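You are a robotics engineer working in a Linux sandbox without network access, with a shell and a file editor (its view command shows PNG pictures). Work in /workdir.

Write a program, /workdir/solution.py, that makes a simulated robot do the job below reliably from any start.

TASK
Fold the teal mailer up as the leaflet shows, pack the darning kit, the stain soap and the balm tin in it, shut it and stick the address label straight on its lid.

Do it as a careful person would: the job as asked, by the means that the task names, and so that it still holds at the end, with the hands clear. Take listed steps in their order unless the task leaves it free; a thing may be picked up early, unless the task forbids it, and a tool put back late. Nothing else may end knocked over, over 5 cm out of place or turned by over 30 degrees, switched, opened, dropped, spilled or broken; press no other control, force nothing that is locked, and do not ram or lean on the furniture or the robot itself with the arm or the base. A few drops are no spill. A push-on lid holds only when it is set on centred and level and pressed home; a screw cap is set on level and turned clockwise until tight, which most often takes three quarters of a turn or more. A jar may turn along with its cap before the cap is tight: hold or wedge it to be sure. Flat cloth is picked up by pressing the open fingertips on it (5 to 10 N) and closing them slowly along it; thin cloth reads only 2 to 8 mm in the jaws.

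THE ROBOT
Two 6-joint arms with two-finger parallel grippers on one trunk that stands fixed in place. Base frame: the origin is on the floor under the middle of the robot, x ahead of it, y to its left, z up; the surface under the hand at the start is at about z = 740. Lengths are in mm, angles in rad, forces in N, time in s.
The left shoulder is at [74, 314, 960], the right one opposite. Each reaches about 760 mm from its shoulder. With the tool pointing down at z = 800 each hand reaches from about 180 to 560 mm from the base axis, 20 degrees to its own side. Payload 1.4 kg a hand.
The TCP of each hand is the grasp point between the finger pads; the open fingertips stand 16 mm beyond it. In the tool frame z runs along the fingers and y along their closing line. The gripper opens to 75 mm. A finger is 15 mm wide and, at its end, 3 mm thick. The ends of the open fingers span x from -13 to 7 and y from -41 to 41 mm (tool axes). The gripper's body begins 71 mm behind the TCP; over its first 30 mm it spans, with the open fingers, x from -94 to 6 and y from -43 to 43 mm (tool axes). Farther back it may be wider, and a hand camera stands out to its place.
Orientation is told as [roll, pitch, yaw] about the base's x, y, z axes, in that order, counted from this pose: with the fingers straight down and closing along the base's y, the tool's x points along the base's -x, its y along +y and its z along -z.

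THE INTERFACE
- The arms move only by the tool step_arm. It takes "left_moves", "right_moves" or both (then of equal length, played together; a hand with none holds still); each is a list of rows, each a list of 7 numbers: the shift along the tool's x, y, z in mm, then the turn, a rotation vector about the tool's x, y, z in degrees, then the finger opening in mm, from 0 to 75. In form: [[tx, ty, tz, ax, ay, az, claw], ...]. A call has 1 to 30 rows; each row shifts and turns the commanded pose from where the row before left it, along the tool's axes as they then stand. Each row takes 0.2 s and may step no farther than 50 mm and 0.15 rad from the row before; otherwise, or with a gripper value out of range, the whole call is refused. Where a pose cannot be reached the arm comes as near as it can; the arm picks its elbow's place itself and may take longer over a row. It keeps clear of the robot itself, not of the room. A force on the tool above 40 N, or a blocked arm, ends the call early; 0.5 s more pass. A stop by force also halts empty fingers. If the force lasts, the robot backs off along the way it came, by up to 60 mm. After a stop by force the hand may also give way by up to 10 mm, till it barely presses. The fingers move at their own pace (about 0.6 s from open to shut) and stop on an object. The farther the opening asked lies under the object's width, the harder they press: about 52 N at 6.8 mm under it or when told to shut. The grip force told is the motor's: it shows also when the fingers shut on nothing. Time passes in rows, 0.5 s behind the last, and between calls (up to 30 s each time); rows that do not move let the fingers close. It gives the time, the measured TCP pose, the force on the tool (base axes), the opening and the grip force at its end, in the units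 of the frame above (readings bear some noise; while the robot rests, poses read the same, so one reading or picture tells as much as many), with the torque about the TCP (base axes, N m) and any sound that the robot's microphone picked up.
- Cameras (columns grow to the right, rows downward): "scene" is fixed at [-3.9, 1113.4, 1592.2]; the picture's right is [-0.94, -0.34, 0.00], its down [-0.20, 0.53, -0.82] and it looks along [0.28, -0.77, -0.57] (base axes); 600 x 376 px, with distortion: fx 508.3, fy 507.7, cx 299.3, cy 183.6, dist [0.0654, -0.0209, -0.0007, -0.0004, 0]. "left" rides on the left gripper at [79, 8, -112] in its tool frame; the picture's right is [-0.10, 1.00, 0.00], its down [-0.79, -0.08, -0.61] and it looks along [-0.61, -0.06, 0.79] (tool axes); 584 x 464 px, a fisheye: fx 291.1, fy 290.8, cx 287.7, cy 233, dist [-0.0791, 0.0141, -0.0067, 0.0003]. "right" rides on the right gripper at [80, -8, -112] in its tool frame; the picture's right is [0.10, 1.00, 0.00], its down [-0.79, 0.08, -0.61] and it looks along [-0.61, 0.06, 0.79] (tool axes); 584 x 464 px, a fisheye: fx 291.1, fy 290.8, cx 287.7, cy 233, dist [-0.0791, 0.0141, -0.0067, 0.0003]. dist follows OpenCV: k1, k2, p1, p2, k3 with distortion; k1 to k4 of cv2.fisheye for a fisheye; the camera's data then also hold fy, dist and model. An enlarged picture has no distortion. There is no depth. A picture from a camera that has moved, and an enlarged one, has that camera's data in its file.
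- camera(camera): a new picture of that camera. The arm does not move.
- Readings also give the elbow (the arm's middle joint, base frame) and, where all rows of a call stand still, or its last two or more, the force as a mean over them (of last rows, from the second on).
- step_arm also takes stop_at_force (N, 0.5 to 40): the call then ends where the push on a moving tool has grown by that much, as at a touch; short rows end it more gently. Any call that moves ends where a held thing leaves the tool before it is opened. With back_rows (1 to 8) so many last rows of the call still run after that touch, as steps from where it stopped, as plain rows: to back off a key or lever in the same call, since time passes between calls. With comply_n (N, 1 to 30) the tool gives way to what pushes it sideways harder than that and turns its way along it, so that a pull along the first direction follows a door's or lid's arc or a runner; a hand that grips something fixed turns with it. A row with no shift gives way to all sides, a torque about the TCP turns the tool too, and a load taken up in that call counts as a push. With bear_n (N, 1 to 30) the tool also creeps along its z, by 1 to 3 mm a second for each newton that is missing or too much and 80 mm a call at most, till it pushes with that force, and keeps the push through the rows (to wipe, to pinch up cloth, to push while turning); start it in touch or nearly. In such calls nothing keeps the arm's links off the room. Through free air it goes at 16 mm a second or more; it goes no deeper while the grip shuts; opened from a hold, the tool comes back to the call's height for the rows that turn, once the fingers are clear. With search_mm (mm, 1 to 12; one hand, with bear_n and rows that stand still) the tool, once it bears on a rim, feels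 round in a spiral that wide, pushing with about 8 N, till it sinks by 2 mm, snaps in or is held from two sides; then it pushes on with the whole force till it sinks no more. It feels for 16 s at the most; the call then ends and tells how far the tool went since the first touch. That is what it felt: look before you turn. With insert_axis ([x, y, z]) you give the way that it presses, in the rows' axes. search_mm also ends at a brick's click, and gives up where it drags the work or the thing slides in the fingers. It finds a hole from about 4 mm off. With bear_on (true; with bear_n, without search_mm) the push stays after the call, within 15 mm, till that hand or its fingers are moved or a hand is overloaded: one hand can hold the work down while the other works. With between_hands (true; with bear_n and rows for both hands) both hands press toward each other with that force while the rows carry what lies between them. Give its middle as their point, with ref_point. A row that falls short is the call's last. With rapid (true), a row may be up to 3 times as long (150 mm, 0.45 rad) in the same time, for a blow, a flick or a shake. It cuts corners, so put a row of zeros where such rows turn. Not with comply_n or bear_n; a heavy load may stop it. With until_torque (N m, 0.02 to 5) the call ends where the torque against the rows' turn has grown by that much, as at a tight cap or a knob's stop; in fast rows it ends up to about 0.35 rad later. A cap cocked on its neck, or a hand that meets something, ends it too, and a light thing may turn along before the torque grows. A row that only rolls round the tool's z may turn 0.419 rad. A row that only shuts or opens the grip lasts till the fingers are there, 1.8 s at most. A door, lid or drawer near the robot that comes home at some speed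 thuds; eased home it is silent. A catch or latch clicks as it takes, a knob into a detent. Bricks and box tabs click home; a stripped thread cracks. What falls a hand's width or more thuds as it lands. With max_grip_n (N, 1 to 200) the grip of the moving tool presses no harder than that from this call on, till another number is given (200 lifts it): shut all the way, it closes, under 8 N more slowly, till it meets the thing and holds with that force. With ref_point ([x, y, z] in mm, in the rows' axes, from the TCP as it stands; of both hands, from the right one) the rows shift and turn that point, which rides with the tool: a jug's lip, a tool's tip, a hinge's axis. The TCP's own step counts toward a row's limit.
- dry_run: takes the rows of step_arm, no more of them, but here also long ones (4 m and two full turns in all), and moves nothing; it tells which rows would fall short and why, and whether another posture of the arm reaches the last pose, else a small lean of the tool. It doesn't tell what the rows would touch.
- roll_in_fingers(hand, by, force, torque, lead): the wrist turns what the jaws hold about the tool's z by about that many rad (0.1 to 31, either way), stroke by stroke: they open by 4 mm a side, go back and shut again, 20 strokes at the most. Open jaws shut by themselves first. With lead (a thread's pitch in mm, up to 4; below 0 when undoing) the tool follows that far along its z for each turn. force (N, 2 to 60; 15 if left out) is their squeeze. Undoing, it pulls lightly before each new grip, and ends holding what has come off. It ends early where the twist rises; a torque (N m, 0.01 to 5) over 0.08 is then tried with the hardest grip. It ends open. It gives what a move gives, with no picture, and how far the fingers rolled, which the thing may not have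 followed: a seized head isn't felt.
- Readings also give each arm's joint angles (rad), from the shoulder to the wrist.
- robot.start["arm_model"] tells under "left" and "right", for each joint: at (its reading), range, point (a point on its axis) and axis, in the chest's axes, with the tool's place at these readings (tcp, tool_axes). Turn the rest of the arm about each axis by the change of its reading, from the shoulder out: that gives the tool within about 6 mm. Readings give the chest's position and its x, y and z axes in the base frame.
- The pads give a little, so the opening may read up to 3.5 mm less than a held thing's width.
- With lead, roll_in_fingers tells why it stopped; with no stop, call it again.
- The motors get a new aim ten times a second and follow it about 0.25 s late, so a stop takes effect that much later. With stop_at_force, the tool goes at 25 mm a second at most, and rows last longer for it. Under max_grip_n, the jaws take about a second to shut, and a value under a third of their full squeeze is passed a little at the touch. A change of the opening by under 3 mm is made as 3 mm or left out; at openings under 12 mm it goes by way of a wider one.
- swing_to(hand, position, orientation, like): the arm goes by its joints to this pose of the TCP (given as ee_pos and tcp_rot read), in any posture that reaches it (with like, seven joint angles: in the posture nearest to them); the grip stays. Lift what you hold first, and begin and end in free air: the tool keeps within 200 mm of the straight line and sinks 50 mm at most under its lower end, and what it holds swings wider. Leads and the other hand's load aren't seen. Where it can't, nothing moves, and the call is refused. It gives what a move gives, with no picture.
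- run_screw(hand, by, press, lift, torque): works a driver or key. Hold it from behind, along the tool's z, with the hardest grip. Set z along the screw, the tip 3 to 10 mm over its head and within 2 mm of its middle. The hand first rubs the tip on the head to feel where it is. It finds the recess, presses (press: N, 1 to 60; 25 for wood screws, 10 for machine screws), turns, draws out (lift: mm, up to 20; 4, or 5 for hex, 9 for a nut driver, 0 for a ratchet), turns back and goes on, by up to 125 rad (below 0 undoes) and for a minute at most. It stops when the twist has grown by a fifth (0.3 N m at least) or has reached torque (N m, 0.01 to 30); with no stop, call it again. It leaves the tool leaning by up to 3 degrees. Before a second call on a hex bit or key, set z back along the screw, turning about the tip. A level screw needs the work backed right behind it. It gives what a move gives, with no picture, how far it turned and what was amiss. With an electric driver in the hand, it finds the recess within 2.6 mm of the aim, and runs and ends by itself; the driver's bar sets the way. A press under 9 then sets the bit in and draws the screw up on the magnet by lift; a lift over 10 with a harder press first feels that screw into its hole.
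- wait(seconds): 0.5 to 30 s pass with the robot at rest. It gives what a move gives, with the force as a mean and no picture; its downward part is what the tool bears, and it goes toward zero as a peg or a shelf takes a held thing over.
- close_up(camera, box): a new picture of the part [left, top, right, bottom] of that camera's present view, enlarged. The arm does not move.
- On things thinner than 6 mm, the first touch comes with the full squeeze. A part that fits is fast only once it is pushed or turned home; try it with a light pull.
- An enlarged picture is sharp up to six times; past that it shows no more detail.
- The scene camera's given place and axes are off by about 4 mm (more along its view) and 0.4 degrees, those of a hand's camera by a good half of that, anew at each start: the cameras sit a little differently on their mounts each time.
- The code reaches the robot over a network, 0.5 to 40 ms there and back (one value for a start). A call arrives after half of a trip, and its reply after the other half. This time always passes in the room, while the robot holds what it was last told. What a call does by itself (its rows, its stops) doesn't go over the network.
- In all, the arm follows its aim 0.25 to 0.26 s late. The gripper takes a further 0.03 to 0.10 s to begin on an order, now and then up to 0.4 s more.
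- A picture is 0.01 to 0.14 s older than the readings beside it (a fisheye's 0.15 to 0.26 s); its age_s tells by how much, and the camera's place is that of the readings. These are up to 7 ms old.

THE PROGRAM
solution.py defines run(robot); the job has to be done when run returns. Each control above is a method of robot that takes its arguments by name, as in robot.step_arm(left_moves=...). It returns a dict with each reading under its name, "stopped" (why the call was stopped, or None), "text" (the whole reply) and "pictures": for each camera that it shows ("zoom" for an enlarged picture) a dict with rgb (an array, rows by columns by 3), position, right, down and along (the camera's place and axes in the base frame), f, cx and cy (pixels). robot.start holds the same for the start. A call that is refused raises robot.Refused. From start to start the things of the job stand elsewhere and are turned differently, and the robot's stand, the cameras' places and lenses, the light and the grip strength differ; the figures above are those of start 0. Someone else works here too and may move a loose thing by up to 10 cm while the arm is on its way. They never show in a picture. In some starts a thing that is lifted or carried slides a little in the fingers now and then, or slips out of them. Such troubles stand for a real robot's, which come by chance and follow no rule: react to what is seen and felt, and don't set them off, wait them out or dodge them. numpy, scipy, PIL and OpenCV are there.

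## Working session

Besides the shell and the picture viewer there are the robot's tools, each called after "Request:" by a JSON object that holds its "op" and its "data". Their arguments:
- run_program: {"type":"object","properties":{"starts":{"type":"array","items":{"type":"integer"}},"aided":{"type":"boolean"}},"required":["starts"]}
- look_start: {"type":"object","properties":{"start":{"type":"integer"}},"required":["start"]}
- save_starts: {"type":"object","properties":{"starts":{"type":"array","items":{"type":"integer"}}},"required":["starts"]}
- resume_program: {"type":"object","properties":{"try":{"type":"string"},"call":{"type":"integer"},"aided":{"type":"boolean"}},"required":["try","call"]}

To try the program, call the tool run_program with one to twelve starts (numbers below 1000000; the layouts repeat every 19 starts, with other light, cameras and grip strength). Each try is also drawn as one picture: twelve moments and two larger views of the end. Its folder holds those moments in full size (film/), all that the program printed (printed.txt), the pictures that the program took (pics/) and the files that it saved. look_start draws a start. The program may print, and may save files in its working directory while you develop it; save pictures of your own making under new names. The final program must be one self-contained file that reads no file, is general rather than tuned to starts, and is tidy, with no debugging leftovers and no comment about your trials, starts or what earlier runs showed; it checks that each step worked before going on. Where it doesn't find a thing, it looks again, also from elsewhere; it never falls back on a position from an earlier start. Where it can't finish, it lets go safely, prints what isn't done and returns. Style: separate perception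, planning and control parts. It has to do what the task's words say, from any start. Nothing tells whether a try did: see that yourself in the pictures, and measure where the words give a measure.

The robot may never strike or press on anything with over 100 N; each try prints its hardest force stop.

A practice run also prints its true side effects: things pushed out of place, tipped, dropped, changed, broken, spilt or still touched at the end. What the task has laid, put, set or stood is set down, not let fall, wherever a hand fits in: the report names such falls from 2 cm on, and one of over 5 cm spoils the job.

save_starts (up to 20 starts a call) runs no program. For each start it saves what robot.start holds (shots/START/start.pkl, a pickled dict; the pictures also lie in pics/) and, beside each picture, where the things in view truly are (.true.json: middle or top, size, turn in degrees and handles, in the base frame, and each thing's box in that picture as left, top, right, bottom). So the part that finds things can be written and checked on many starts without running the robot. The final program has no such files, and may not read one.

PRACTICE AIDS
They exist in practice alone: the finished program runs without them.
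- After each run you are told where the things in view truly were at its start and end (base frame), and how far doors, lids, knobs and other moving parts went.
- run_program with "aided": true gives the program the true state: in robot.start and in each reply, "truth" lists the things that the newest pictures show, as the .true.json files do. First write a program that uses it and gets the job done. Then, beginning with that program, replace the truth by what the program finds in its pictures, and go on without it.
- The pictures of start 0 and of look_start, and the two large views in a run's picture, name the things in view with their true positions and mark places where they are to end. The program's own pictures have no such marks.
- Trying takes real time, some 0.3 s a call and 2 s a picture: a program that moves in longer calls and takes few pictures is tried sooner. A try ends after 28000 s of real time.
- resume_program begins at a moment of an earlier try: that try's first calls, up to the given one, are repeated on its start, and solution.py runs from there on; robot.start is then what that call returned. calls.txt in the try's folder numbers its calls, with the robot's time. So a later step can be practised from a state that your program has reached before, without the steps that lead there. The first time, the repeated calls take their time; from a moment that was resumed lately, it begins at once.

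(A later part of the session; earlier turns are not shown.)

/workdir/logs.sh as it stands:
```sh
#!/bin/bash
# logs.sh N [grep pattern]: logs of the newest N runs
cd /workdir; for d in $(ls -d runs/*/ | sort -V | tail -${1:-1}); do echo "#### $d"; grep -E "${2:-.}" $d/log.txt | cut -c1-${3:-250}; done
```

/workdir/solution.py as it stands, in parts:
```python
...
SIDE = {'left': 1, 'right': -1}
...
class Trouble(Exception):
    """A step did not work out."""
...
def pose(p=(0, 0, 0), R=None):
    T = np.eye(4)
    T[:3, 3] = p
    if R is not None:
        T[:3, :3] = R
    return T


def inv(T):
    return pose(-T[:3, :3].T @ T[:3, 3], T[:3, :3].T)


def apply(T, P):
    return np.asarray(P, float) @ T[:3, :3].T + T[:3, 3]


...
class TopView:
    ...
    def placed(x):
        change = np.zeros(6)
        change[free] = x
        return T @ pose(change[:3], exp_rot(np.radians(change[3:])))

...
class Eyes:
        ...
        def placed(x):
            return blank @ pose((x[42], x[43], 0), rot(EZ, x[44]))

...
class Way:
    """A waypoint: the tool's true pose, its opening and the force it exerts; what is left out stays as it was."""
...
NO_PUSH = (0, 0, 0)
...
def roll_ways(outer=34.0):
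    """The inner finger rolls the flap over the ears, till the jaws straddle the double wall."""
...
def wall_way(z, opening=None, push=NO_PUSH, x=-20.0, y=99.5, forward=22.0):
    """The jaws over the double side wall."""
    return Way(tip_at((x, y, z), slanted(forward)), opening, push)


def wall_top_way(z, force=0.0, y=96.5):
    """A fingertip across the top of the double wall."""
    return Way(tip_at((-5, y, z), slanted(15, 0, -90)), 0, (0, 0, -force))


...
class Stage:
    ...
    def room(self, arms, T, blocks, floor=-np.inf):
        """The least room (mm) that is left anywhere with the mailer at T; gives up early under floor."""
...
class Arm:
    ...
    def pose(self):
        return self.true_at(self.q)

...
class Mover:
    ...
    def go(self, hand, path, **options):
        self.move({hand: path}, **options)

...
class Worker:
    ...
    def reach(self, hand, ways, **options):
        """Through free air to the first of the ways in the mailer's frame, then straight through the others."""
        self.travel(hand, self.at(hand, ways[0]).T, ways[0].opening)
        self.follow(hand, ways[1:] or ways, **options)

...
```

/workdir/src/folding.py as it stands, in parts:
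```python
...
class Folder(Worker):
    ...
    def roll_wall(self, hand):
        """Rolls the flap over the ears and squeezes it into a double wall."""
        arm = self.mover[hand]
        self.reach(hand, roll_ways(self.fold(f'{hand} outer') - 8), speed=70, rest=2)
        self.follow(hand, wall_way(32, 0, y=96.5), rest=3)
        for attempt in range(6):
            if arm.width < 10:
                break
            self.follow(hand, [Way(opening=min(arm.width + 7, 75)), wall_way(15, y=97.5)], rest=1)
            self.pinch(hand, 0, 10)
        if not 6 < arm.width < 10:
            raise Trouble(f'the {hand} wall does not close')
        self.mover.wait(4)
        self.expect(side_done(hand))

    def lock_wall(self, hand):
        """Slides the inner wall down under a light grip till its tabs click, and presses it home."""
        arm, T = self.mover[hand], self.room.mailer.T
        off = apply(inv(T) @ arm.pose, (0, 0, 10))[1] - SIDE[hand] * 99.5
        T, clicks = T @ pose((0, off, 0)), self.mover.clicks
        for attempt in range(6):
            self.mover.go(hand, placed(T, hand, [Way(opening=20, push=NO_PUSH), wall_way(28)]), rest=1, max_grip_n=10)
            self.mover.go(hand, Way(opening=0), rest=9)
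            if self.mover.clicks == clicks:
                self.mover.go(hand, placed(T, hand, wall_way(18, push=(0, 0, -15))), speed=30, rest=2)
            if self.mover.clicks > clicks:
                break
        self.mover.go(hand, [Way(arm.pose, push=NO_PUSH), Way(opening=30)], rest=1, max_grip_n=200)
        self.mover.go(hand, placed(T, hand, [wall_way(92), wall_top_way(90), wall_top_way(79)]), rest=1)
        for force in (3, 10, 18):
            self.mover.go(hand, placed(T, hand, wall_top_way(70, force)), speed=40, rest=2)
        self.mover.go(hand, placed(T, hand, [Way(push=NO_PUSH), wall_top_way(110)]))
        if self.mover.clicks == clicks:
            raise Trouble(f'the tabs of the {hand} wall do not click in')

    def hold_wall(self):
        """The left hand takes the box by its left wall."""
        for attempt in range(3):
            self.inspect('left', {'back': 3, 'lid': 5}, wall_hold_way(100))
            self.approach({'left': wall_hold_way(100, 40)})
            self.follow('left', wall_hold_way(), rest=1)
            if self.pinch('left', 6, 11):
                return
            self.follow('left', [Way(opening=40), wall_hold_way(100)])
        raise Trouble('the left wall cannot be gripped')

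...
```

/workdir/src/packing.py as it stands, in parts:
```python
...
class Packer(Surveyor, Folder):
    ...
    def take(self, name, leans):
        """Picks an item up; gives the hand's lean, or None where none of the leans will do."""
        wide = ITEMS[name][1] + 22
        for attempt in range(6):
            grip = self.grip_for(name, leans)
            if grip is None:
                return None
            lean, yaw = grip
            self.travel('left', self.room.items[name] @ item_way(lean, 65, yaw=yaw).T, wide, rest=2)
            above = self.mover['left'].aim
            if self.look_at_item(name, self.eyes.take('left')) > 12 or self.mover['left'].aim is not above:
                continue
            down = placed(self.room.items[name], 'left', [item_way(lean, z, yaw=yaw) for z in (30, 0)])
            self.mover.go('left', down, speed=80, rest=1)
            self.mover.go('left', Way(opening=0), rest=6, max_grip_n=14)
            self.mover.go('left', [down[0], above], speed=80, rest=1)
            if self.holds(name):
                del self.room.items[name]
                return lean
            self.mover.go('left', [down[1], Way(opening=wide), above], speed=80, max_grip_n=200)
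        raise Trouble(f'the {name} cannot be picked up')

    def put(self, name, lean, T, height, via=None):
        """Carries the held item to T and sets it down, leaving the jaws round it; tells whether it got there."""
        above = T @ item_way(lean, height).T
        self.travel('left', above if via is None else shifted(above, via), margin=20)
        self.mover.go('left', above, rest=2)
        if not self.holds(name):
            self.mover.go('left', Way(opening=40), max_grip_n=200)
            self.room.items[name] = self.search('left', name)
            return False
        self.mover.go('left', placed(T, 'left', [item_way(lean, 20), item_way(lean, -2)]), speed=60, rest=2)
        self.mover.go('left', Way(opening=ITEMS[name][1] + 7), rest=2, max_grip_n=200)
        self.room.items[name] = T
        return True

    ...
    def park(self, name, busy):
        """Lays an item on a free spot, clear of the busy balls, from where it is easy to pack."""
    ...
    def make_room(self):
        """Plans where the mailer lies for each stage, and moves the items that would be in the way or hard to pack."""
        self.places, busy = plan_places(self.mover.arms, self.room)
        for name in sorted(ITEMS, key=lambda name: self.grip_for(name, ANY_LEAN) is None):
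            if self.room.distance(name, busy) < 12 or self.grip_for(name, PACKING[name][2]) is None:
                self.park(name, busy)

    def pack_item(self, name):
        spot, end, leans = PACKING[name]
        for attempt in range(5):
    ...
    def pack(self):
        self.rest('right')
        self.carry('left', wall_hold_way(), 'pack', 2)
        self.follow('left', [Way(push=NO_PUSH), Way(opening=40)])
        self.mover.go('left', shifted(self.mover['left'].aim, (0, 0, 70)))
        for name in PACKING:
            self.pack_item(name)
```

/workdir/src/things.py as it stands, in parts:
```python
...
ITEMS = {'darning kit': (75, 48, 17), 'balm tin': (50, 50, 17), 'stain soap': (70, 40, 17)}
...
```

```bash
cd /workdir && python3 - <<'E'
p='src/folding.py'; s=open(p).read()
a=s.index("    def lock_wall("); b=s.index("    def hold_wall(")
s=s[:a]+'''    def lock_wall(self, hand):
        """Slides the inner wall down under a light grip and presses on its top, till both its tabs have clicked in."""
        arm, T = self.mover[hand], self.room.mailer.T
        T = T @ pose((0, apply(inv(T) @ arm.pose, (0, 0, 10))[1] - SIDE[hand] * 99.5, 0))
        for attempt in range(4):
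            for stroke in range(2):
                if self.mover.clicks < 2:
                    self.mover.go(hand, placed(T, hand, [Way(opening=20, push=NO_PUSH), wall_way(30)]), rest=1, max_grip_n=10)
                    self.mover.go(hand, Way(opening=0), rest=9)
                    self.mover.go(hand, placed(T, hand, wall_way(18, push=(0, 0, -15))), speed=30, rest=2)
            self.mover.go(hand, [Way(arm.pose, push=NO_PUSH), Way(opening=30)], rest=1, max_grip_n=200)
            self.mover.go(hand, placed(T, hand, [wall_way(92), wall_top_way(90), wall_top_way(79)]), rest=1)
            for force in (3, 10, 20):
                self.mover.go(hand, placed(T, hand, wall_top_way(70, force)), speed=40, rest=2)
            self.mover.go(hand, placed(T, hand, [Way(push=NO_PUSH), wall_top_way(100)]))
            if self.mover.clicks >= 2 or attempt == 3:
                break
            self.mover.go(hand, placed(T, hand, [wall_way(92, 36), wall_way(30)]))
        if not self.mover.clicks:
            raise Trouble(f'the tabs of the {hand} wall do not click in')

'''+s[b:]
s=s.replace('''        arm = self.mover[hand]
        self.reach(hand, roll_ways(''','''        arm, self.mover.clicks = self.mover[hand], 0
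        self.reach(hand, roll_ways(''')
open(p,'w').write(s)
E
cat exp/sm.py | cut -c1-300; cat runs/082_start9/log.txt | cut -c1-220; tail -6 runs/082_start9/solution.py | cut -c1-250; grep -n "label" runs/082_start9/printed.txt | head -3
```

```text
from sl import *
from camera import View
def lgrip(E,p,psi,cam,d=12,w=0,z=0,out=0,low=0):
    """E: frame at the label's held end, x along the label; tips d into it"""
    R=rot(EY,p)@rot(EZ,psi)@tool_axes((1,0,0),(0,cam,0))
    T=tipat(E,(d,0,z),R); return Way(T@pose((0,low*np.sign(T[2,1]),-out)),w)
def lab(x):
    return [(t['centre'],t['yaw']+90,t['tilt'],t['foot_top_z']) for t in x.truth if t['name']=='address label']
def zoom(x,P,r=120):
    st=pickle.load(open('/workdir/shots/%d/start.pkl'%x.n,'rb')); v=View(st['pictures']['scene'])
    u=v.project(np.array(P,float)); s=r*v.f[0]/np.linalg.norm(P-v.pose[:3,3])
    x.pic('scene',[max(u[0]-s,0),min(max(u[1]-s*.8,0),v.height-40),min(u[0]+s,v.width),min(u[1]+s*.8,v.height)])
def q_pick(x,E,p=50,psi=-15,cam=-1):
    h='right'
    def g(**k): return lgrip(E,p,psi,cam,**k)
    x.go(h,Way(opening=24)); to(x,right=g(z=70,out=40).T); x.go(h,[g(w=24,d=-15,z=0),g(w=24,z=0)],rest=3,speed=60); x.say('in',h,E); x.pic(h)
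    x.go(h,g(z=1),rest=5); x.say('pinch',h,E); x.pic(h); print(lab(x))
    for d,z in ((14,15),(20,40),(10,90)):
        x.go(h,g(d=d,z=z),rest=3,speed=50); x.say('lift',h,E); x.pic(h); print(lab(x))
    mark(x,'picked')
def q_place(x,p=30,psi=-15,cam=-1):
    h='right'; M=pose((400,30,740),rot(EZ,-3)); E=M@pose((-43,0,69))
    def g(**k): return lgrip(E,p,psi,cam,**k)
    x.go(h,g(z=90,d=25),rest=3); x.pic(h); zoom(x,E[:3,3]+(30,0,50)); print(lab(x))
    for z in (50,40,25,12,5):
        x.go(h,g(z=z,d=90-np.sqrt(78**2-min(z,45)**2)),rest=3,speed=40); x.say('down',h,E); x.pic(h); print(lab(x))
    mark(x,'laid'); R=rot(EY,0)@rot(EX,-35)@tool_axes((0,0,-1),(0,1,0))
    def f(X,z,F=0): return Way(tipat(E,(X,0,z),R),0,(0,0,-F))
    x.go('left',[f(70,50),f(70,2),f(70,0,4)],rest=2); x.say('press','left',E); zoom(x,E[:3,3]+(30,0,0))
    x.go(h,g(z=7,w=10),rest=3); x.pic(h); x.go(h,g(z=7,w=10,d=-25),rest=3,speed=40); x.say('out',h,E); x.pic(h); print(lab(x))
    x.go(h,[g(z=30,w=10,d=-25),shifted(g(z=50,w=10,d=-10).T,(0,-170,0))],rest=3); x.pic(h); print(lab(x))
    x.go('left',[f(5,0,4),f(5,0),f(5,60),shifted(f(5,60).T,(0,150,0))],rest=2,speed=60); x.pic(h); zoom(x,E[:3,3]+(30,0,0)); print(lab(x)); mark(x,'stuck')
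[([409.0, 30.0, 881.0], -2.0, 38, [855.0, 908.0])]
down tip [26.8  3.1 54.9] err [0.5 3.  4.9] F [0.  0.6 0.6] w0.2 | B=90.7 F=89.7 L=91.4 T=88.2 li=86.7 lo=89.6 lt=92.7 lw=102.5 rfe=89.6 ri=91.5 rt=87.9 rw=103.2
[([410.0, 32.0, 843.0], -2.0, 37, [816.0, 870.0])]
down tip [24.4  2.  44.1] err [1.4 1.9 4.1] F [0.4 0.1 0.8] w0.2 | B=90.7 F=89.7 L=91.4 T=88.2 li=86.7 lo=89.6 lt=92.7 lw=102.5 rfe=89.6 ri=91.5 rt=87.9 rw=103.2
[([411.0, 29.0, 835.0], -2.0, 33, [810.0, 859.0])]
down tip [18.1  2.3 28.9] err [2.  2.2 4. ] F [0.1 0.1 0.4] w0.2 | B=90.7 F=89.7 L=91.4 T=88.2 li=86.7 lo=89.6 lt=92.7 lw=102.5 rfe=89.6 ri=91.5 rt=87.9 rw=103.2
[([408.0, 30.0, 827.0], -2.0, 20, [810.0, 844.0])]
down tip [14.8  2.3 16.6] err [1.9 2.2 4.7] F [0.8 0.8 0.5] w0.2 | B=90.7 F=89.7 L=91.4 T=88.2 li=86.7 lo=89.6 lt=92.7 lw=102.5 rfe=89.6 ri=91.5 rt=87.9 rw=103.2
[([406.0, 29.0, 821.0], -2.0, 8, [810.0, 831.0])]
down tip [14.2  1.3 10.4] err [2.  1.2 5.3] F [0.2 0.5 0.9] w0.2 | [400.0, 29.0, 742.0] -3 t0 B=90.7 F=89.7 L=91.4 T=88.2 li=86.7 lo=89.6 lt=92.7 lw=102.5 rfe=89.6 rt=87.9 rw=103.2
[([405.0, 28.0, 817.0], -2.0, 2, [809.0, 825.0])]
== laid t=511.5 [400.0, 29.0, 742.0] -3 t0 B=90.7 F=89.7 L=91.4 T=88.2 li=86.7 lo=89.6 lt=92.7 lw=102.5 rfe=89.6 rt=87.9 rw=103.2
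press tip [82.5 -3.  14. ] err [12.1 -2.8 13.9] F [0.2 0.2 0.7] w0.0 | [400.0, 29.0, 742.0] -3 t0 B=90.7 F=89.7 L=91.4 T=88.2 li=86.7 lo=89.6 lt=92.7 lw=102.5 rfe=89.6 rt=87.9 rw=103.2
out tip [-22.8   1.4  10.3] err [2.1 1.3 3.2] F [ 0.4  0.2 -0.2] w10.3 | [398.0, 28.0, 741.0] -3 t0 B=90.7 F=89.7 L=91.4 T=88.2 li=86.7 lo=89.6 lt=92.7 lw=102.4 rfe=89.6 rt=87.9 rw=103.2
[([402.0, 28.0, 809.0], -2.0, 2, [807.0, 811.0])]
[([402.0, 28.0, 809.0], -2.0, 2, [807.0, 811.0])]
[([402.0, 28.0, 809.0], -2.0, 2, [807.0, 811.0])]
== stuck t=526.6 F=89.7 L=91.4 T=88.2 lfe=89.6 li=86.7 lo=89.6 lt=92.7 lw=102.4 ri=91.5 ro=89.6 rt=87.9 rw=103.1
from sm import *
def run(robot):
    x=X(robot); h='right'
    if FAKE:
        x.goal=G=pose((400,30,740),rot(EZ,-3)); jump(x,right=lgrip(pose((387,-355,815)),50,-15,-1,z=90).T,left=tipat(G,(0,225,170),rot(EY,-10)@rot(EX,-22)@tool_axes((0,0,-1),(0,1,0))))
    q_place(x)
```

```bash
cd /workdir && echo "" > verbose.txt; sed -i 's/^LAST = .*/LAST = 18/' hooks.py; python3 build.py dev
```

```text
2356 lines
```

Request:
{"op": "resume_program", "data": {"try": "092_start9", "call": 217, "aided": true}}

```text
start 9: the program ran to its end; ended at 740 s after 112 calls; force stops 0; side effects: cp kit broken; picture: runs/093_start9/film.png
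truly, at the start (base frame, mm): teal mailer middle [436.0, 37.0, 741.0], turned -104.0 degrees; darning kit middle [434.0, 381.0, 748.0], turned -53.0 degrees; teal mailer inside top [440.0, 36.0, 743.0], turned -104.0 degrees; stain soap middle [655.0, 276.0, 748.0], turned -172.0 degrees; balm tin middle [629.0, 367.0, 748.0], turned 85.0 degrees; address label middle [432.0, -355.0, 815.0], turned -90.0 degrees; teal mailer left front ear middle [373.0, 185.0, 741.0], turned to -0.0 degrees (shut 90.0, open 0.0); label feeder middle [470.0, -354.0, 777.0], turned -90.0 degrees; teal mailer left wall top middle [478.0, 207.0, 741.0], turned to 0.0 degrees (shut 90.0, open 0.0); teal mailer left inner wall middle [486.0, 243.0, 741.0], turned to 0.0 degrees (shut 90.0, open 0.0); teal mailer left outer wall middle [469.0, 171.0, 741.0], turned to 0.0 degrees (shut 90.0, open 0.0); teal mailer front wall middle [341.0, 60.0, 741.0], turned to 0.0 degrees (shut 90.0, open 0.0); teal mailer right inner wall middle [385.0, -168.0, 741.0], turned to 0.0 degrees (shut 90.0, open 0.0); teal mailer left back ear middle [560.0, 139.0, 741.0], turned to 0.0 degrees (shut 90.0, open 0.0); teal mailer right wall top middle [394.0, -133.0, 741.0], turned to 0.0 degrees (shut 90.0, open 0.0); teal mailer right front ear middle [311.0, -65.0, 741.0], turned to -0.0 degrees (shut 90.0, open 0.0)
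truly, at the end (base frame, mm): teal mailer middle [418.0, 32.0, 741.0], turned -94.0 degrees; darning kit middle [421.0, 79.0, 751.0], turned -5.0 degrees; teal mailer inside top [422.0, 31.0, 743.0], turned -94.0 degrees; stain soap middle [419.0, 33.0, 760.0], turned 180.0 degrees; balm tin middle [428.0, -9.0, 751.0], turned 98.0 degrees; address label middle [432.0, -355.0, 815.0], turned -90.0 degrees; teal mailer tuck flap middle [350.0, 37.0, 873.0], turned to 50.9 degrees (shut 90.0, open 0.0); teal mailer lid middle [430.0, 31.0, 846.0], turned to 53.6 degrees (shut 90.0, open 0.0); teal mailer left wall top middle [425.0, 132.0, 810.0], turned to 83.8 degrees (shut 90.0, open 0.0); teal mailer front wall middle [355.0, 36.0, 775.0], turned to 90.8 degrees (shut 90.0, open 0.0); teal mailer left inner wall middle [425.0, 128.0, 777.0], turned to 95.5 degrees (shut 90.0, open 0.0); teal mailer left outer wall middle [425.0, 135.0, 776.0], turned to 89.6 degrees (shut 90.0, open 0.0); teal mailer right lid wing middle [408.0, -54.0, 826.0], turned to 103.2 degrees (shut 90.0, open 0.0); teal mailer right wall top middle [411.0, -68.0, 810.0], turned to 89.1 degrees (shut 90.0, open 0.0); teal mailer back wall middle [481.0, 27.0, 776.0], turned to 91.1 degrees (shut 90.0, open 0.0); teal mailer right outer wall middle [411.0, -72.0, 776.0], turned to 89.6 degrees (shut 90.0, open 0.0)
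truly, parts that move: teal mailer left front ear turns from 90 (shut) to 0 (open) degrees: -0 at the start, -0 to 92.8 on the way, 89.6 at the end; teal mailer left wall top turns from 90 (shut) to 0 (open) degrees: 0 at the start, 0 to 85.9 on the way, 83.8 at the end; teal mailer left inner wall turns from 90 (shut) to 0 (open) degrees: 0 at the start, 0 to 113.3 on the way, 95.5 at the end; teal mailer left outer wall turns from 90 (shut) to 0 (open) degrees: 0 at the start, 0 to 90.4 on the way, 89.6 at the end; teal mailer front wall turns from 90 (shut) to 0 (open) degrees: 0 at the start, 0 to 91.2 on the way, 90.8 at the end; teal mailer right inner wall turns from 90 (shut) to 0 (open) degrees: 0 at the start, 0 to 103.7 on the way, 90.3 at the end; teal mailer left back ear turns from 90 (shut) to 0 (open) degrees: 0 at the start, 0 to 90 on the way, 89.6 at the end; teal mailer right wall top turns from 90 (shut) to 0 (open) degrees: 0 at the start, 0 to 98 on the way, 89.1 at the end
```

```bash
cd /workdir; ./logs.sh 1 . 200 | head -90
```

```text
#### runs/093_start9/
== 15 pack call 217 t=495 TRUE 397,68,13 t0 lfe90 lbe90 lo90 lt86 li95 rfe90 ro90 rt89 ri90
  item balm tin moved 4 err [-3.4 -7.7  0. ] 78
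  fit1 c228 v1 sup 0.95 n253 err [-0.3  0.1  1. ] 0 L-2~1/-1 14<inspect:1754<pack_item:2161<pack:
  item darning kit moved 3 err [2.6 3.5 0. ] -1
  fit2 c240 v1 sup 0.93 n274 err [-1.2  0.8  1.1] 0 L-1~1/-0 14<inspect:1754<pack_item:2161<pack:
    heard: crack _move:42<put:2112<pack_item:2163<pack:2179<_run_code:88<_run_module_as
  item stain soap moved 3 err [1.4 3.9 0. ] -1
  fit3 c252 v1 sup 0.95 n254 err [-0.2  0.7  0.8] -0 L0~1/1 14<inspect:1754<pack_item:2161<pack:
== 16 crease_tuck call 257 t=586 TRUE 384,88,-5 t0 F89 B89 lfe90 lt84 li95 rfe90 ro90 rt89 ri90
  fit4 c259 v1 sup 0.95 n241 err [0.4 2.  0.2] -0 B91~1/? L-0~3/1 14<inspect:1754<hold_wall:2038<creas
  fit5 c261 v1 sup 0.88 n250 err [1.8 4.3 0.1] -1  14<approach:1765<hold_wall:2039<crea
  pinch left 8.6 True
  fit6 c266 v1 sup 0.89 n157 err [ 2.   0.  -1.3] 1 L2~1/? T-1~3/0 14<inspect:1754<twist:2193<crease_tu
   STOP call 269 stopped in row 8 (right hand): the held thing left the tool; the commanded pose is now the measured one [] _move:42<follow:1699<twist:2200<crease_tuck:2212<_run_code:88<_run_mod
  fit7 c274 v1 sup 0.90 n218 err [ 0.8 -0.8 -0.7] -0 L-1~1/0 T50~1/49 14<inspect:1754<twist:2204<crease_tu
== 17 fold_wings call 276 t=624 TRUE 404,10,1 t0 F89 B89 lfe90 lbe90 lw6 lo90 lt85 li96 ri90
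  fit8 c278 v1 sup 0.91 n226 err [-0.5  0.9  0.6] 1 L-0~1/0 rw-2~2/-1 14<inspect:1754<twist:2193<fold_wing
  fit9 c285 v1 sup 0.94 n233 err [ 0.9 -0.5  0. ] -0 L-1~0/? rw50~2/45 14<inspect:1754<twist:2204<fold_wing
  fit10 c292 v1 sup 0.93 n230 err [ 1.4 -0.4  0.4] 0 L-2~0/0 lw2~3/6 14<inspect:1754<twist:2193<fold_wing
  fit11 c299 v1 sup 0.95 n229 err [1.1 0.  0.3] -0 L-2~0/0 lw48~2/45 14<inspect:1754<twist:2204<fold_wing
== 18 shut_lid call 304 t=697 TRUE 395,20,-0 t0 B90 T46 lw103 lt84 rbe90 rw172 ro90 rt89 ri90
  fit12 c308 v1 sup 0.94 n216 err [-2.6  0.2 -1.1] 0 L43~1/42 T44~2/46 14<inspect:1754<shut_lid:2246<_run_c
   STOP call 312 stopped in row 5 (left hand): the held thing left the tool; the commanded pose is now the measured one [] _move:42<shut_lid:2252<_run_code:88<_run_module_as_main:203
   weak c324 v1 sup 0.72 [0.5 0.5 0.3]
  fit13 c326 v2 sup 0.87 n456 err [-0.5 -0.2 -1.5] -0 L55~0/54 14<inspect:1754<shut_lid:2262<_run_c
FAIL Trouble('the lid does not stay shut') [('shut_lid', 2264)] call 326 TRUE 422,29,-4 t0 F91 L54 T51 lfe90 lbe90 lw102 lo90 lt84 li96 rw103
```

```bash
cd /workdir && python3 - <<'E'
p='src/packing.py'; s=open(p).read()
s=s.replace("self.mover.go('left', [down[1], Way(opening=wide), above], speed=80, max_grip_n=200)","self.mover.go('left', [down[1], Way(opening=wide), above], speed=80)")
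s=s.replace("self.mover.go('left', Way(opening=40), max_grip_n=200)","self.mover.go('left', Way(opening=60))")
s=s.replace("self.mover.go('left', Way(opening=ITEMS[name][1] + 7), rest=2, max_grip_n=200)","self.mover.go('left', Way(opening=ITEMS[name][1] + 7), rest=2)")
s=s.replace('''        self.mover.go('left', [down[0], above], speed=80, rest=1)''','''        self.mover.go('left', [down[0], above], speed=80, rest=1)''')
s=s.replace('''                self.park(name, busy)

    def pack_item''','''                self.park(name, busy)
        self.mover.go('left', Way(), max_grip_n=200)

    def pack_item''')
s=s.replace('''            self.pack_item(name)
''','''            self.pack_item(name)
        self.mover.go('left', Way(), max_grip_n=200)
''')
open(p,'w').write(s)
p='src/folding.py'; s=open(p).read()
open(p,'w').write(s)
E
echo "shut_lid" > verbose.txt; python3 build.py dev; sed -n '236,258p' exp/sl.py | cut -c1-280; cat runs/078_start9/log.txt | cut -c1-200
```

```text
2358 lines
def p_close(x):
    h,o='left','right'; M=x.M(); x.go(h,shifted(x[h].aim,(-30,20,30)))
    def s(phi,n,down):
        w=sand(M,o,phi,down); w.push=w.push+M[:3,:3]@vec(-cosd(phi),0,-sind(phi))*n; return w
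    x.go(o,[s(3,0,7)]+[s(p,2,7) for p in (15,30,46)],rest=2,turn=20); look(x,(0,0,80),220); x.say('low',o,M); M2=x.M()
    p=44; x.fold(lid=p,tuck=42,left_wing=103,right_wing=172,**FB)
    def k(*a,**kw): return knee(M2,h,*a,**kw)
    to(x,left=k(p,42,70,0,up=50).T); x.go(h,[k(p,42,70,0,up=40),k(p,42,70,0,up=8)],rest=1); x.fold(); base=x[o].push
    for P in ([k(p,55,70,0,2),k(p,75,72,3,3.5)],[k(p,95,66,6,5),k(p,110,58,10,5.5)]):
        x.move(left=P,right=[Way(push=base-w.push*(.8,.8,.8)) for w in P],rest=2,speed=50); x.say('tuck',h,M2); x.say('    ',o,M2)
    x.move(left=k(p,114,42,12,0,6),right=Way(push=(0,0,-2)),rest=3,speed=50); x.say('knee',h,M2); print(x.reply['left_grasp_force']); look(x,(0,0,80),220); mark(x,'knee')
    o_release(x,o,x.M(),p); look(x,(0,0,80),220); mark(x,'released'); x.say('    ',h,M2)
    for q in (56,63,70):
        x.go(h,k(q,114,42,q-33,0,8),rest=2,speed=40); look(x,(0,0,60),200); x.say('lower',h,M2)
    mark(x,'in')
    def l(phi,w,f,off=3,r=85,lam=30):
        T=panel_pose('lid',{'back':90,'lid':phi}); R=rot(EY,-lam)@rot(EX,-22)@tool_axes((0,0,-1),(0,1,0))
        return Way(tipat(M2,apply(T,(132.5+r,25,1.5-off)),R,(0,np.sign(R[0,1])*w/2,16)),w,(0,0,-f))
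    x.go(h,[l(70,65,3),l(70,65,0,30)],rest=2); look(x,(0,0,60),200); x.say('open',h,M2); print(sounds(x))
    x.go(h,[l(70,65,0,60,lam=10),l(70,0,0,30,lam=10),l(70,0,2,lam=10)])
    for q,f in ((80,4),(90,8),(90,16)):
        x.go(h,l(q,0,f,lam=10),rest=2,speed=50); print(sounds(x)); look(x,(0,0,60),200); x.say('press',h,M2)
    x.go(h,[l(90,0,0,lam=10),l(90,0,0,70,lam=10),shifted(l(90,0,0,70,lam=10).T,(0,150,30))],rest=3); x.take(x.robot.wait(seconds=10)); look(x,(0,0,60),200); mark(x,'shut')
low tip [ -5.8 -54.2 128.9] err [-6.1  3.5  3.2] F [ 1.8 -0.4  5.3] w5.8 | [394.0, 27.0, 743.0] -4 t1 F=89.5 L=42.9 T=41.8 lw=102.6 rbe=89.6 rfe=89.6 ri=91.4 ro=89.6 rt=88 rw=172
tuck tip [-20.7  25.6 142. ] err [ 1.   0.6 -1.2] F [ 0.5 -0.4  3. ] w70.0 | [395.0, 26.0, 743.0] -4 t1 L=44.2 T=78.7 lt=92.8 lw=102.6 rbe=89.6 rfe=89.6 ri=91.4 ro=89.6 rt=88 rw=172
     tip [  1.4 -64.8 128.5] err [-5.7  3.5  2.9] F [0.5 0.1 3.7] w5.9 | [395.0, 26.0, 743.0] -4 t1 L=44.2 T=78.7 lt=92.8 lw=102.6 rbe=89.6 rfe=89.6 ri=91.4 ro=89.6 rt=88 rw=172
tuck tip [ -8.3  25.7 131.2] err [4.3 0.7 2.7] F [-2.3 -0.5  3.8] w58.7 | [395.0, 26.0, 743.0] -4 t1 L=44.8 T=114.7 lt=92.8 lw=102.6 rbe=89.6 rfe=89.6 ri=91.4 ro=89.6 rt=88 rw=172
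     tip [ -0.9 -65.  127. ] err [-7.9  3.4  1.4] F [4.2 0.5 3.7] w6.0 | [395.0, 26.0, 743.0] -4 t1 L=44.8 T=114.7 lt=92.8 lw=102.6 rbe=89.6 rfe=89.6 ri=91.4 ro=89.6 rt=88 rw=172
knee tip [-16.9  25.5 127.7] err [1.5 0.6 1.2] F [ 1.3 -0.5  7.5] w43.0 | [398.0, 26.0, 744.0] -4 t1 L=45.2 T=114.7 lt=92.8 lw=102.6 rbe=89.6 rfe=89.6 ri=91.4 ro=89.6 rt=88 rw=172
10.1
== knee t=460.7 [398.0, 26.0, 744.0] -4 t1 L=45.2 T=114.7 lt=92.8 lw=102.6 rbe=89.6 rfe=89.6 ri=91.4 ro=89.6 rt=88 rw=172
   RESUME stopped in row 3 (left hand): the held thing left the tool; the commanded pose is now the measured one
== released t=464.8 [401.0, 30.0, 741.0] -4 t0 B=91.1 F=89.5 L=47.3 T=111 li=86.5 lo=89.6 lt=92.8 lw=102.5 rt=88 rw=103.3
     tip [-17.7  26.8 127.2] err [0.8 1.8 0.7] F [-0.5  0.3  1.6] w41.4 | [401.0, 30.0, 741.0] -4 t0 B=91.1 F=89.5 L=47.3 T=111 li=86.5 lo=89.6 lt=92.8 lw=102.5 rt=88 rw=103.3
lower tip [-31.6  27.7 103.7] err [-3.   2.6 -3.9] F [ 0.8 -1.   3.2] w41.8 | [401.0, 30.0, 741.0] -4 t0 B=91.1 F=89.5 L=63.2 T=105 li=86.5 lo=89.6 lt=92.8 lw=102.5 rt=88 rw=103.3
lower tip [-36.   28.   88.5] err [-3.3  2.9 -7.4] F [ 1.  -0.7  2.2] w41.8 | [401.0, 30.0, 741.0] -4 t0 B=91.1 F=89.5 L=72.6 T=102.2 li=86.5 lo=89.6 lt=92.8 lw=102.5 rt=88 rw=103.3
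lower tip [-34.3  26.2  84.7] err [0.6 1.2 0.5] F [-2.2  1.3  8.7] w40.8 | [405.0, 28.0, 741.0] -4 t0 B=90.4 F=90.7 L=75.6 T=101.1 li=86.7 lo=89.6 lt=92.7 lw=102.5 rt=87.9 rw=103.2
== in t=468.9 [405.0, 28.0, 741.0] -4 t0 B=90.4 F=90.7 L=75.6 T=101.1 li=86.7 lo=89.6 lt=92.7 lw=102.5 rt=87.9 rw=103.2
open tip [-20.5  17.2 127.9] err [12.6 -7.3 16.2] F [-0.6 -0.2 -1.9] w65.2 | [403.0, 27.0, 741.0] -3 t0 F=89.9 L=75.4 T=100.7 li=86.7 lo=89.6 lt=92.7 lw=102.5 rfe=89.6 rt=87.9 rw=103.2
[]
[]
press tip [-11.1  23.1  98. ] err [ 7.8 -1.7 10.2] F [ 0.8 -0.1  0.8] w0.0 | [403.0, 27.0, 741.0] -3 t0 B=90.4 F=89.9 L=75.4 T=100.7 li=86.7 lo=89.6 lt=92.7 lw=102.5 rt=87.9 rw=103.2
[]
press tip [-14.9  23.6  79.2] err [ 5.9 -1.3  6.1] F [ 0.7 -0.3  3. ] w0.0 | [403.0, 27.0, 741.0] -3 t0 B=90.4 F=89.9 L=85.7 T=93.7 li=86.7 lo=89.6 lt=92.7 lw=102.5 rt=87.9 rw=103.2
[]
press tip [-19.3  27.   69.4] err [ 1.9  1.8 -3.5] F [ 0.  -0.3  6.6] w0.0 | [400.0, 30.0, 741.0] -3 t0 B=90.7 F=89.7 L=91.4 T=88.2 li=86.7 lo=89.6 lt=92.7 lw=102.5 rt=87.9 rw=103.2
== shut t=491.1 [400.0, 30.0, 741.0] -3 t0 li=86.7 lo=89.6 lt=92.7 lw=102.5 rbe=89.6 rfe=89.6 ri=91.5 ro=89.6 rt=87.9 rw=103.2
```

Request:
{"op": "resume_program", "data": {"try": "093_start9", "call": 304, "aided": true}}

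```text
start 9: the program ran to its end; ended at 741 s after 26 calls; force stops 0; side effects: cp kit broken; picture: runs/094_start9/film.png
truly, at the start (base frame, mm): teal mailer middle [436.0, 37.0, 741.0], turned -104.0 degrees; darning kit middle [434.0, 381.0, 748.0], turned -53.0 degrees; teal mailer inside top [440.0, 36.0, 743.0], turned -104.0 degrees; stain soap middle [655.0, 276.0, 748.0], turned -172.0 degrees; balm tin middle [629.0, 367.0, 748.0], turned 85.0 degrees; address label middle [432.0, -355.0, 815.0], turned -90.0 degrees; teal mailer left front ear middle [373.0, 185.0, 741.0], turned to -0.0 degrees (shut 90.0, open 0.0); label feeder middle [470.0, -354.0, 777.0], turned -90.0 degrees; teal mailer left wall top middle [478.0, 207.0, 741.0], turned to 0.0 degrees (shut 90.0, open 0.0); teal mailer left inner wall middle [486.0, 243.0, 741.0], turned to 0.0 degrees (shut 90.0, open 0.0); teal mailer left outer wall middle [469.0, 171.0, 741.0], turned to 0.0 degrees (shut 90.0, open 0.0); teal mailer front wall middle [341.0, 60.0, 741.0], turned to 0.0 degrees (shut 90.0, open 0.0); teal mailer right inner wall middle [385.0, -168.0, 741.0], turned to 0.0 degrees (shut 90.0, open 0.0); teal mailer left back ear middle [560.0, 139.0, 741.0], turned to 0.0 degrees (shut 90.0, open 0.0); teal mailer right wall top middle [394.0, -133.0, 741.0], turned to 0.0 degrees (shut 90.0, open 0.0); teal mailer right front ear middle [311.0, -65.0, 741.0], turned to -0.0 degrees (shut 90.0, open 0.0)
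truly, at the end (base frame, mm): teal mailer middle [422.0, 31.0, 741.0], turned -94.0 degrees; darning kit middle [425.0, 79.0, 751.0], turned -5.0 degrees; teal mailer inside top [426.0, 31.0, 743.0], turned -94.0 degrees; stain soap middle [423.0, 32.0, 760.0], turned 180.0 degrees; balm tin middle [431.0, -11.0, 751.0], turned 97.0 degrees; address label middle [432.0, -355.0, 815.0], turned -90.0 degrees; teal mailer tuck flap middle [354.0, 36.0, 873.0], turned to 50.9 degrees (shut 90.0, open 0.0); teal mailer lid middle [434.0, 30.0, 846.0], turned to 53.5 degrees (shut 90.0, open 0.0); teal mailer left wall top middle [429.0, 131.0, 810.0], turned to 83.9 degrees (shut 90.0, open 0.0); teal mailer front wall middle [359.0, 36.0, 775.0], turned to 90.8 degrees (shut 90.0, open 0.0); teal mailer left inner wall middle [429.0, 127.0, 777.0], turned to 95.5 degrees (shut 90.0, open 0.0); teal mailer left outer wall middle [429.0, 134.0, 776.0], turned to 89.6 degrees (shut 90.0, open 0.0); teal mailer right lid wing middle [412.0, -55.0, 826.0], turned to 103.1 degrees (shut 90.0, open 0.0); teal mailer right wall top middle [415.0, -69.0, 810.0], turned to 89.1 degrees (shut 90.0, open 0.0); teal mailer back wall middle [485.0, 27.0, 776.0], turned to 91.1 degrees (shut 90.0, open 0.0); teal mailer right outer wall middle [414.0, -72.0, 776.0], turned to 89.6 degrees (shut 90.0, open 0.0)
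truly, parts that move: teal mailer left front ear turns from 90 (shut) to 0 (open) degrees: -0 at the start, -0 to 90 on the way, 89.6 at the end; teal mailer left wall top turns from 90 (shut) to 0 (open) degrees: 0 at the start, 0 to 85.6 on the way, 83.9 at the end; teal mailer left inner wall turns from 90 (shut) to 0 (open) degrees: 0 at the start, 0 to 95.8 on the way, 95.5 at the end; teal mailer left outer wall turns from 90 (shut) to 0 (open) degrees: 0 at the start, 0 to 90.4 on the way, 89.6 at the end; teal mailer front wall turns from 90 (shut) to 0 (open) degrees: 0 at the start, 0 to 91.2 on the way, 90.8 at the end; teal mailer right inner wall turns from 90 (shut) to 0 (open) degrees: 0 at the start, 0 to 90.3 on the way, 90.3 at the end; teal mailer left back ear turns from 90 (shut) to 0 (open) degrees: 0 at the start, 0 to 0 on the way, 0 at the end; teal mailer right wall top turns from 90 (shut) to 0 (open) degrees: 0 at the start, 0 to 89.2 on the way, 89.1 at the end
```

```bash
cd /workdir; ./logs.sh 1 . 200 | head -40
```

```text
#### runs/094_start9/
== 18 shut_lid call 304 t=697 TRUE 395,20,-0 t0 B90 T46 lw103 lt84 rfe90 rw172 ro90 rt89 ri90
    @2246 c306 r tip[  6. -73. 123.] lag[-3. -4. -2.] a2 w4.9 396,31,-3 t0 F90 B91 L42 T46 lw103 rfe90 rw172 ro90 rt89 ri90
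  fit1 c308 v1 sup 0.95 n215 err [-2.   0.3 -0. ] 0 L43~1/42 T44~2/46 14<inspect:1754<shut_lid:2248<_run_c
    @2251 c310 l tip[-29.  27. 168.] lag[-3.  2. -5.] a2 w69.7 397,31,-2 t0 F90 L42 T46 lw103 lt84 rfe90 rw172 ro90 rt89 ri90
    @2253 c311 l tip[-10.  28. 127.] lag[ 4.  4. -2.] a1 w58.4 r tip[  1. -73. 122.] lag[-5. -3. -3.] a2 w5.0 397,32,-2 t0 L44 T115 lw103 lt84 li95 rfe90 rw172 ro90 rt89 ri90
   STOP call 312 stopped in row 5 (left hand): the held thing left the tool; the commanded pose is now the measured one [] _move:42<shut_lid:2254<_run_code:88<_run_module_as_main:203
    @2254 c313 l tip[-23.  29. 131.] lag[1. 0. 5.] a0 w38.0 r tip[  2. -71. 124.] lag[ 3. -4.  0.] a1 w4.6 401,28,-0 t1 F90 L45 T113 lw103 lt84 rfe90 rw172 ro90 rt89 ri90
    @2255 c314 r tip[ -29. -145.  155.] lag[-2.  1. -3.] a1 w61.7 402,34,-2 t0 F90 L52 T105 lw103 lo90 lt84 li95 rfe90 rw103 rt89
   STOP call 315 stopped in row 5 (left hand): the held thing left the tool; the commanded pose is now the measured one [] _move:42<follow:1699<shut_lid:2256<_run_code:88<_run_module_as_main:20
    @2256 c316 l tip[-59.  32.  69.] lag[-16.  11. -15.] a5 w37.7 402,35,-2 t0 F91 B91 L86 T64 lw102 lo90 lt84 li95 rw103 rt89
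    @2257 c317 l tip[-55.  28. 105.] lag[-4.  3. -6.] a1 w64.6 413,30,-2 t0 F91 L66 T70 lw102 lo90 lt84 li95 rfe90 rw103 rt89
    @2258 c318 l tip[-48.  25. 102.] lag[-1. -0.  0.] a0 w0.0 426,28,-4 t0 F91 B91 L75 T63 lw102 lo90 lt84 li96 rw103 rt89
    @2260 c319 l tip[-52.  26.  84.] lag[-1.  1. -4.] a0 w0.0 426,28,-4 t0 F91 B91 L84 T63 lw102 lo90 lt84 li96 rw103 rt89
    @2260 c320 l tip[-52.  27.  77.] lag[1. 2. 4.] a1 w0.0 426,28,-4 t0 F91 B91 L87 T48 lw102 lo90 lt84 li96 rw103 rt89
    @2260 c321 l tip[-53.  28.  76.] lag[-0.  3.  3.] a1 w0.0 426,28,-4 t0 F91 B91 L87 T39 lw102 lo90 lt84 li96 rw103 rt89
    @2261 c322 l tip[-53.  27. 136.] lag[-0.  2. -4.] a0 w0.0 426,28,-4 t0 F91 L58 T50 lw102 lo90 lt84 li96 rfe90 rw103 rt89
   weak c325 v1 sup 0.71 [0.4 0.5 0.3]
  fit2 c327 v2 sup 0.88 n466 err [-0.4 -0.1  0.3] -0 L55~0/54 14<inspect:1754<shut_lid:2264<_run_c
FAIL Trouble('the lid does not stay shut') [('shut_lid', 2266)] call 327 TRUE 426,28,-4 t0 F91 B91 L54 T51 lw102 lo90 lt84 li96 rw103 rt89
```

```bash
cd /workdir && ls && wc -l src/*.py && cat src/closing.py && cat src/job.py
```

```text
build.py
dev.py
exp
fit0.py
fit2.py
hooks.py
last.sh
lay.py
log.txt
logs.sh
offline.py
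old
pics
runs
shots
show.py
solution.py
src
start0
t.py
tile.py
tplace.py
v
verbose.txt
   207 src/arms.py
   118 src/body.py
    92 src/camera.py
    87 src/closing.py
   109 src/eyes.py
   214 src/folding.py
   196 src/geom.py
    17 src/job.py
    70 src/mailer.py
   153 src/outline.py
   133 src/packing.py
   292 src/plans.py
    70 src/room.py
   209 src/stages.py
    73 src/survey.py
   160 src/things.py
   121 src/worker.py
  2321 total
import numpy as np
from folding import *


class Closer(Folder):
    """Folds the lid's flaps and shuts the box."""

    def against(self, holder, ways, share, axes=(1, 1, 0)):
        """The holding hand's answer to the pushes of the working hand's ways."""
        return [Way(push=self.mover[holder].push - share * way.push * axes) for way in ways]

    def twist(self, hand, name, ways, rest_angle):
        """Breaks a flap's crease by turning the jaws about it, which leaves the lid nearly unloaded."""
        ways_in, twist, ways_out = ways
        for attempt in range(3):
            self.inspect(hand, {'lid': 6, name: 4 + 16 * (attempt > 0)}, ways_in[0], target=(30, 0, 100))
            if self.fold(name) > 30:
                return
            lid = self.fold('lid')
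            leaning = self.room.mailer.T @ panel_pose('lid', {'back': 90, 'lid': lid}) @ inv(panel_pose('lid', {'back': 90}))
            self.travel(hand, placed(leaning, hand, ways_in[0]).T, ways_in[0].opening)
            self.mover.go(hand, placed(leaning, hand, ways_in[1:]), rest=1)
            self.follow(hand, twist, rest=2)
            self.mover.wait(1)
            self.follow(hand, ways_out)
            self.expect({name: rest_angle})
            self.inspect(hand, {'lid': 6, name: 20}, ways_out[-1], target=(30, 0, 100))
            if self.fold(name) > 30:
                return
        raise Trouble(f'the {name} cannot be creased')

    def crease_tuck(self):
        self.hold_wall()
        self.carry('left', wall_hold_way(), 'tuck', 22)
        self.twist('right', 'tuck', tuck_twist_ways(), 45)
        self.rest('right')
        self.carry('left', wall_hold_way(), 'shut', 18)

    def fold_wing(self, hand):
        """Creases a wing and lays it on the lid, where the jaws then hold both."""
        holder, name = OTHER[hand], f'{hand} wing'
        self.twist(hand, name, wing_twist_ways(), 48)
        for attempt in range(3):
            near, fold = wing_fold_ways(min(self.fold(name), 65))
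            self.reach(hand, near, rest=1)
            fold = self.at(hand, fold)
            self.mover.move({hand: fold, holder: self.against(holder, fold, 0.7)}, speed=60, rest=3)
            if 4 < self.mover[hand].width < 16:
                self.expect({name: 172, 'lid': 3})
                return
            self.follow(hand, wing_release_ways(3), speed=70)
            self.inspect(hand, {'lid': 6, name: 30}, near[0], target=(30, 0, 100))
        raise Trouble(f'the {name} cannot be folded')

    def fold_wings(self):
        self.fold_wing('right')
        self.mover.go('left', [Way(push=NO_PUSH), Way(opening=40), shifted(self.mover['left'].aim, (0, 0, 55))])
        self.mover.go('right', Way(push=(0, 0, -4)))
        self.fold_wing('left')
        self.mover.wait(8)
        self.follow('left', wing_release_ways(3), speed=70)
        self.expect({'left wing': 100})

    def shut_lid(self):
        """The right hand lowers the lid halfway; the left one folds the tuck flap under, leads it in and presses."""
        self.rest('left')
        self.follow('right', [lower_lid_way(3, 0, 7)] + [lower_lid_way(a, 2, 7) for a in (15, 30, 46)], turn=20, rest=2)
        self.expect({'lid': 44})
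        self.inspect('left', {'lid': 6, 'tuck': 8}, knee_ways(44, 42)[0][0], target=(0, 0, 100))
        lid = self.fold('lid')
        near, fold, lower = knee_ways(lid, min(self.fold('tuck'), 52))
        self.reach('left', near, rest=1)
        fold = self.at('left', fold)
        self.mover.move({'left': fold, 'right': self.against('right', fold, 0.8, 1)}, speed=50, rest=2)
        self.mover.move({'left': self.at('left', lower[0]), 'right': Way(push=(0, 0, -2))}, speed=50, rest=3)
        self.follow('right', wing_release_ways(lid), speed=70)
        self.follow('left', lower[1:], speed=40, rest=2)
        self.follow('left', [press_lid_way(70, 65, 3, lean=30), press_lid_way(70, 65, 0, 30, 30)], rest=2)
        self.follow('left', [press_lid_way(70, 65, 0, 60), press_lid_way(70, 0, 0, 30), press_lid_way(70, 0, 2)])
        for angle, force in ((80, 4), (90, 8), (90, 16)):
            self.follow('left', press_lid_way(angle, 0, force), speed=50, rest=2)
        self.follow('left', [press_lid_way(90), press_lid_way(90, 0, 0, 70)])
        self.expect({'lid': 90, 'tuck': 90, 'left wing': 90, 'right wing': 90})
        self.rest('right')
        self.inspect('left', {'lid': 15})
        if self.fold('lid') < 85:
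            raise Trouble('the lid does not stay shut')
from functools import partial
from packing import *
from closing import *


class Job(Packer, Closer):
    def steps(self):
        def side(hand):
            return [partial(step, hand) for step in (self.fold_ears, self.raise_flap, self.roll_wall, self.lock_wall)]
        return [self.survey, self.make_room, self.drag_blank, self.grip_lid, self.crease_back_wall, self.raise_front_wall,
                *side('left'), self.change_hands, *side('right'), self.pack, self.crease_tuck, self.fold_wings, self.shut_lid]


def run(robot):
    job = Job(robot)
    for step in job.steps():
        step()
```

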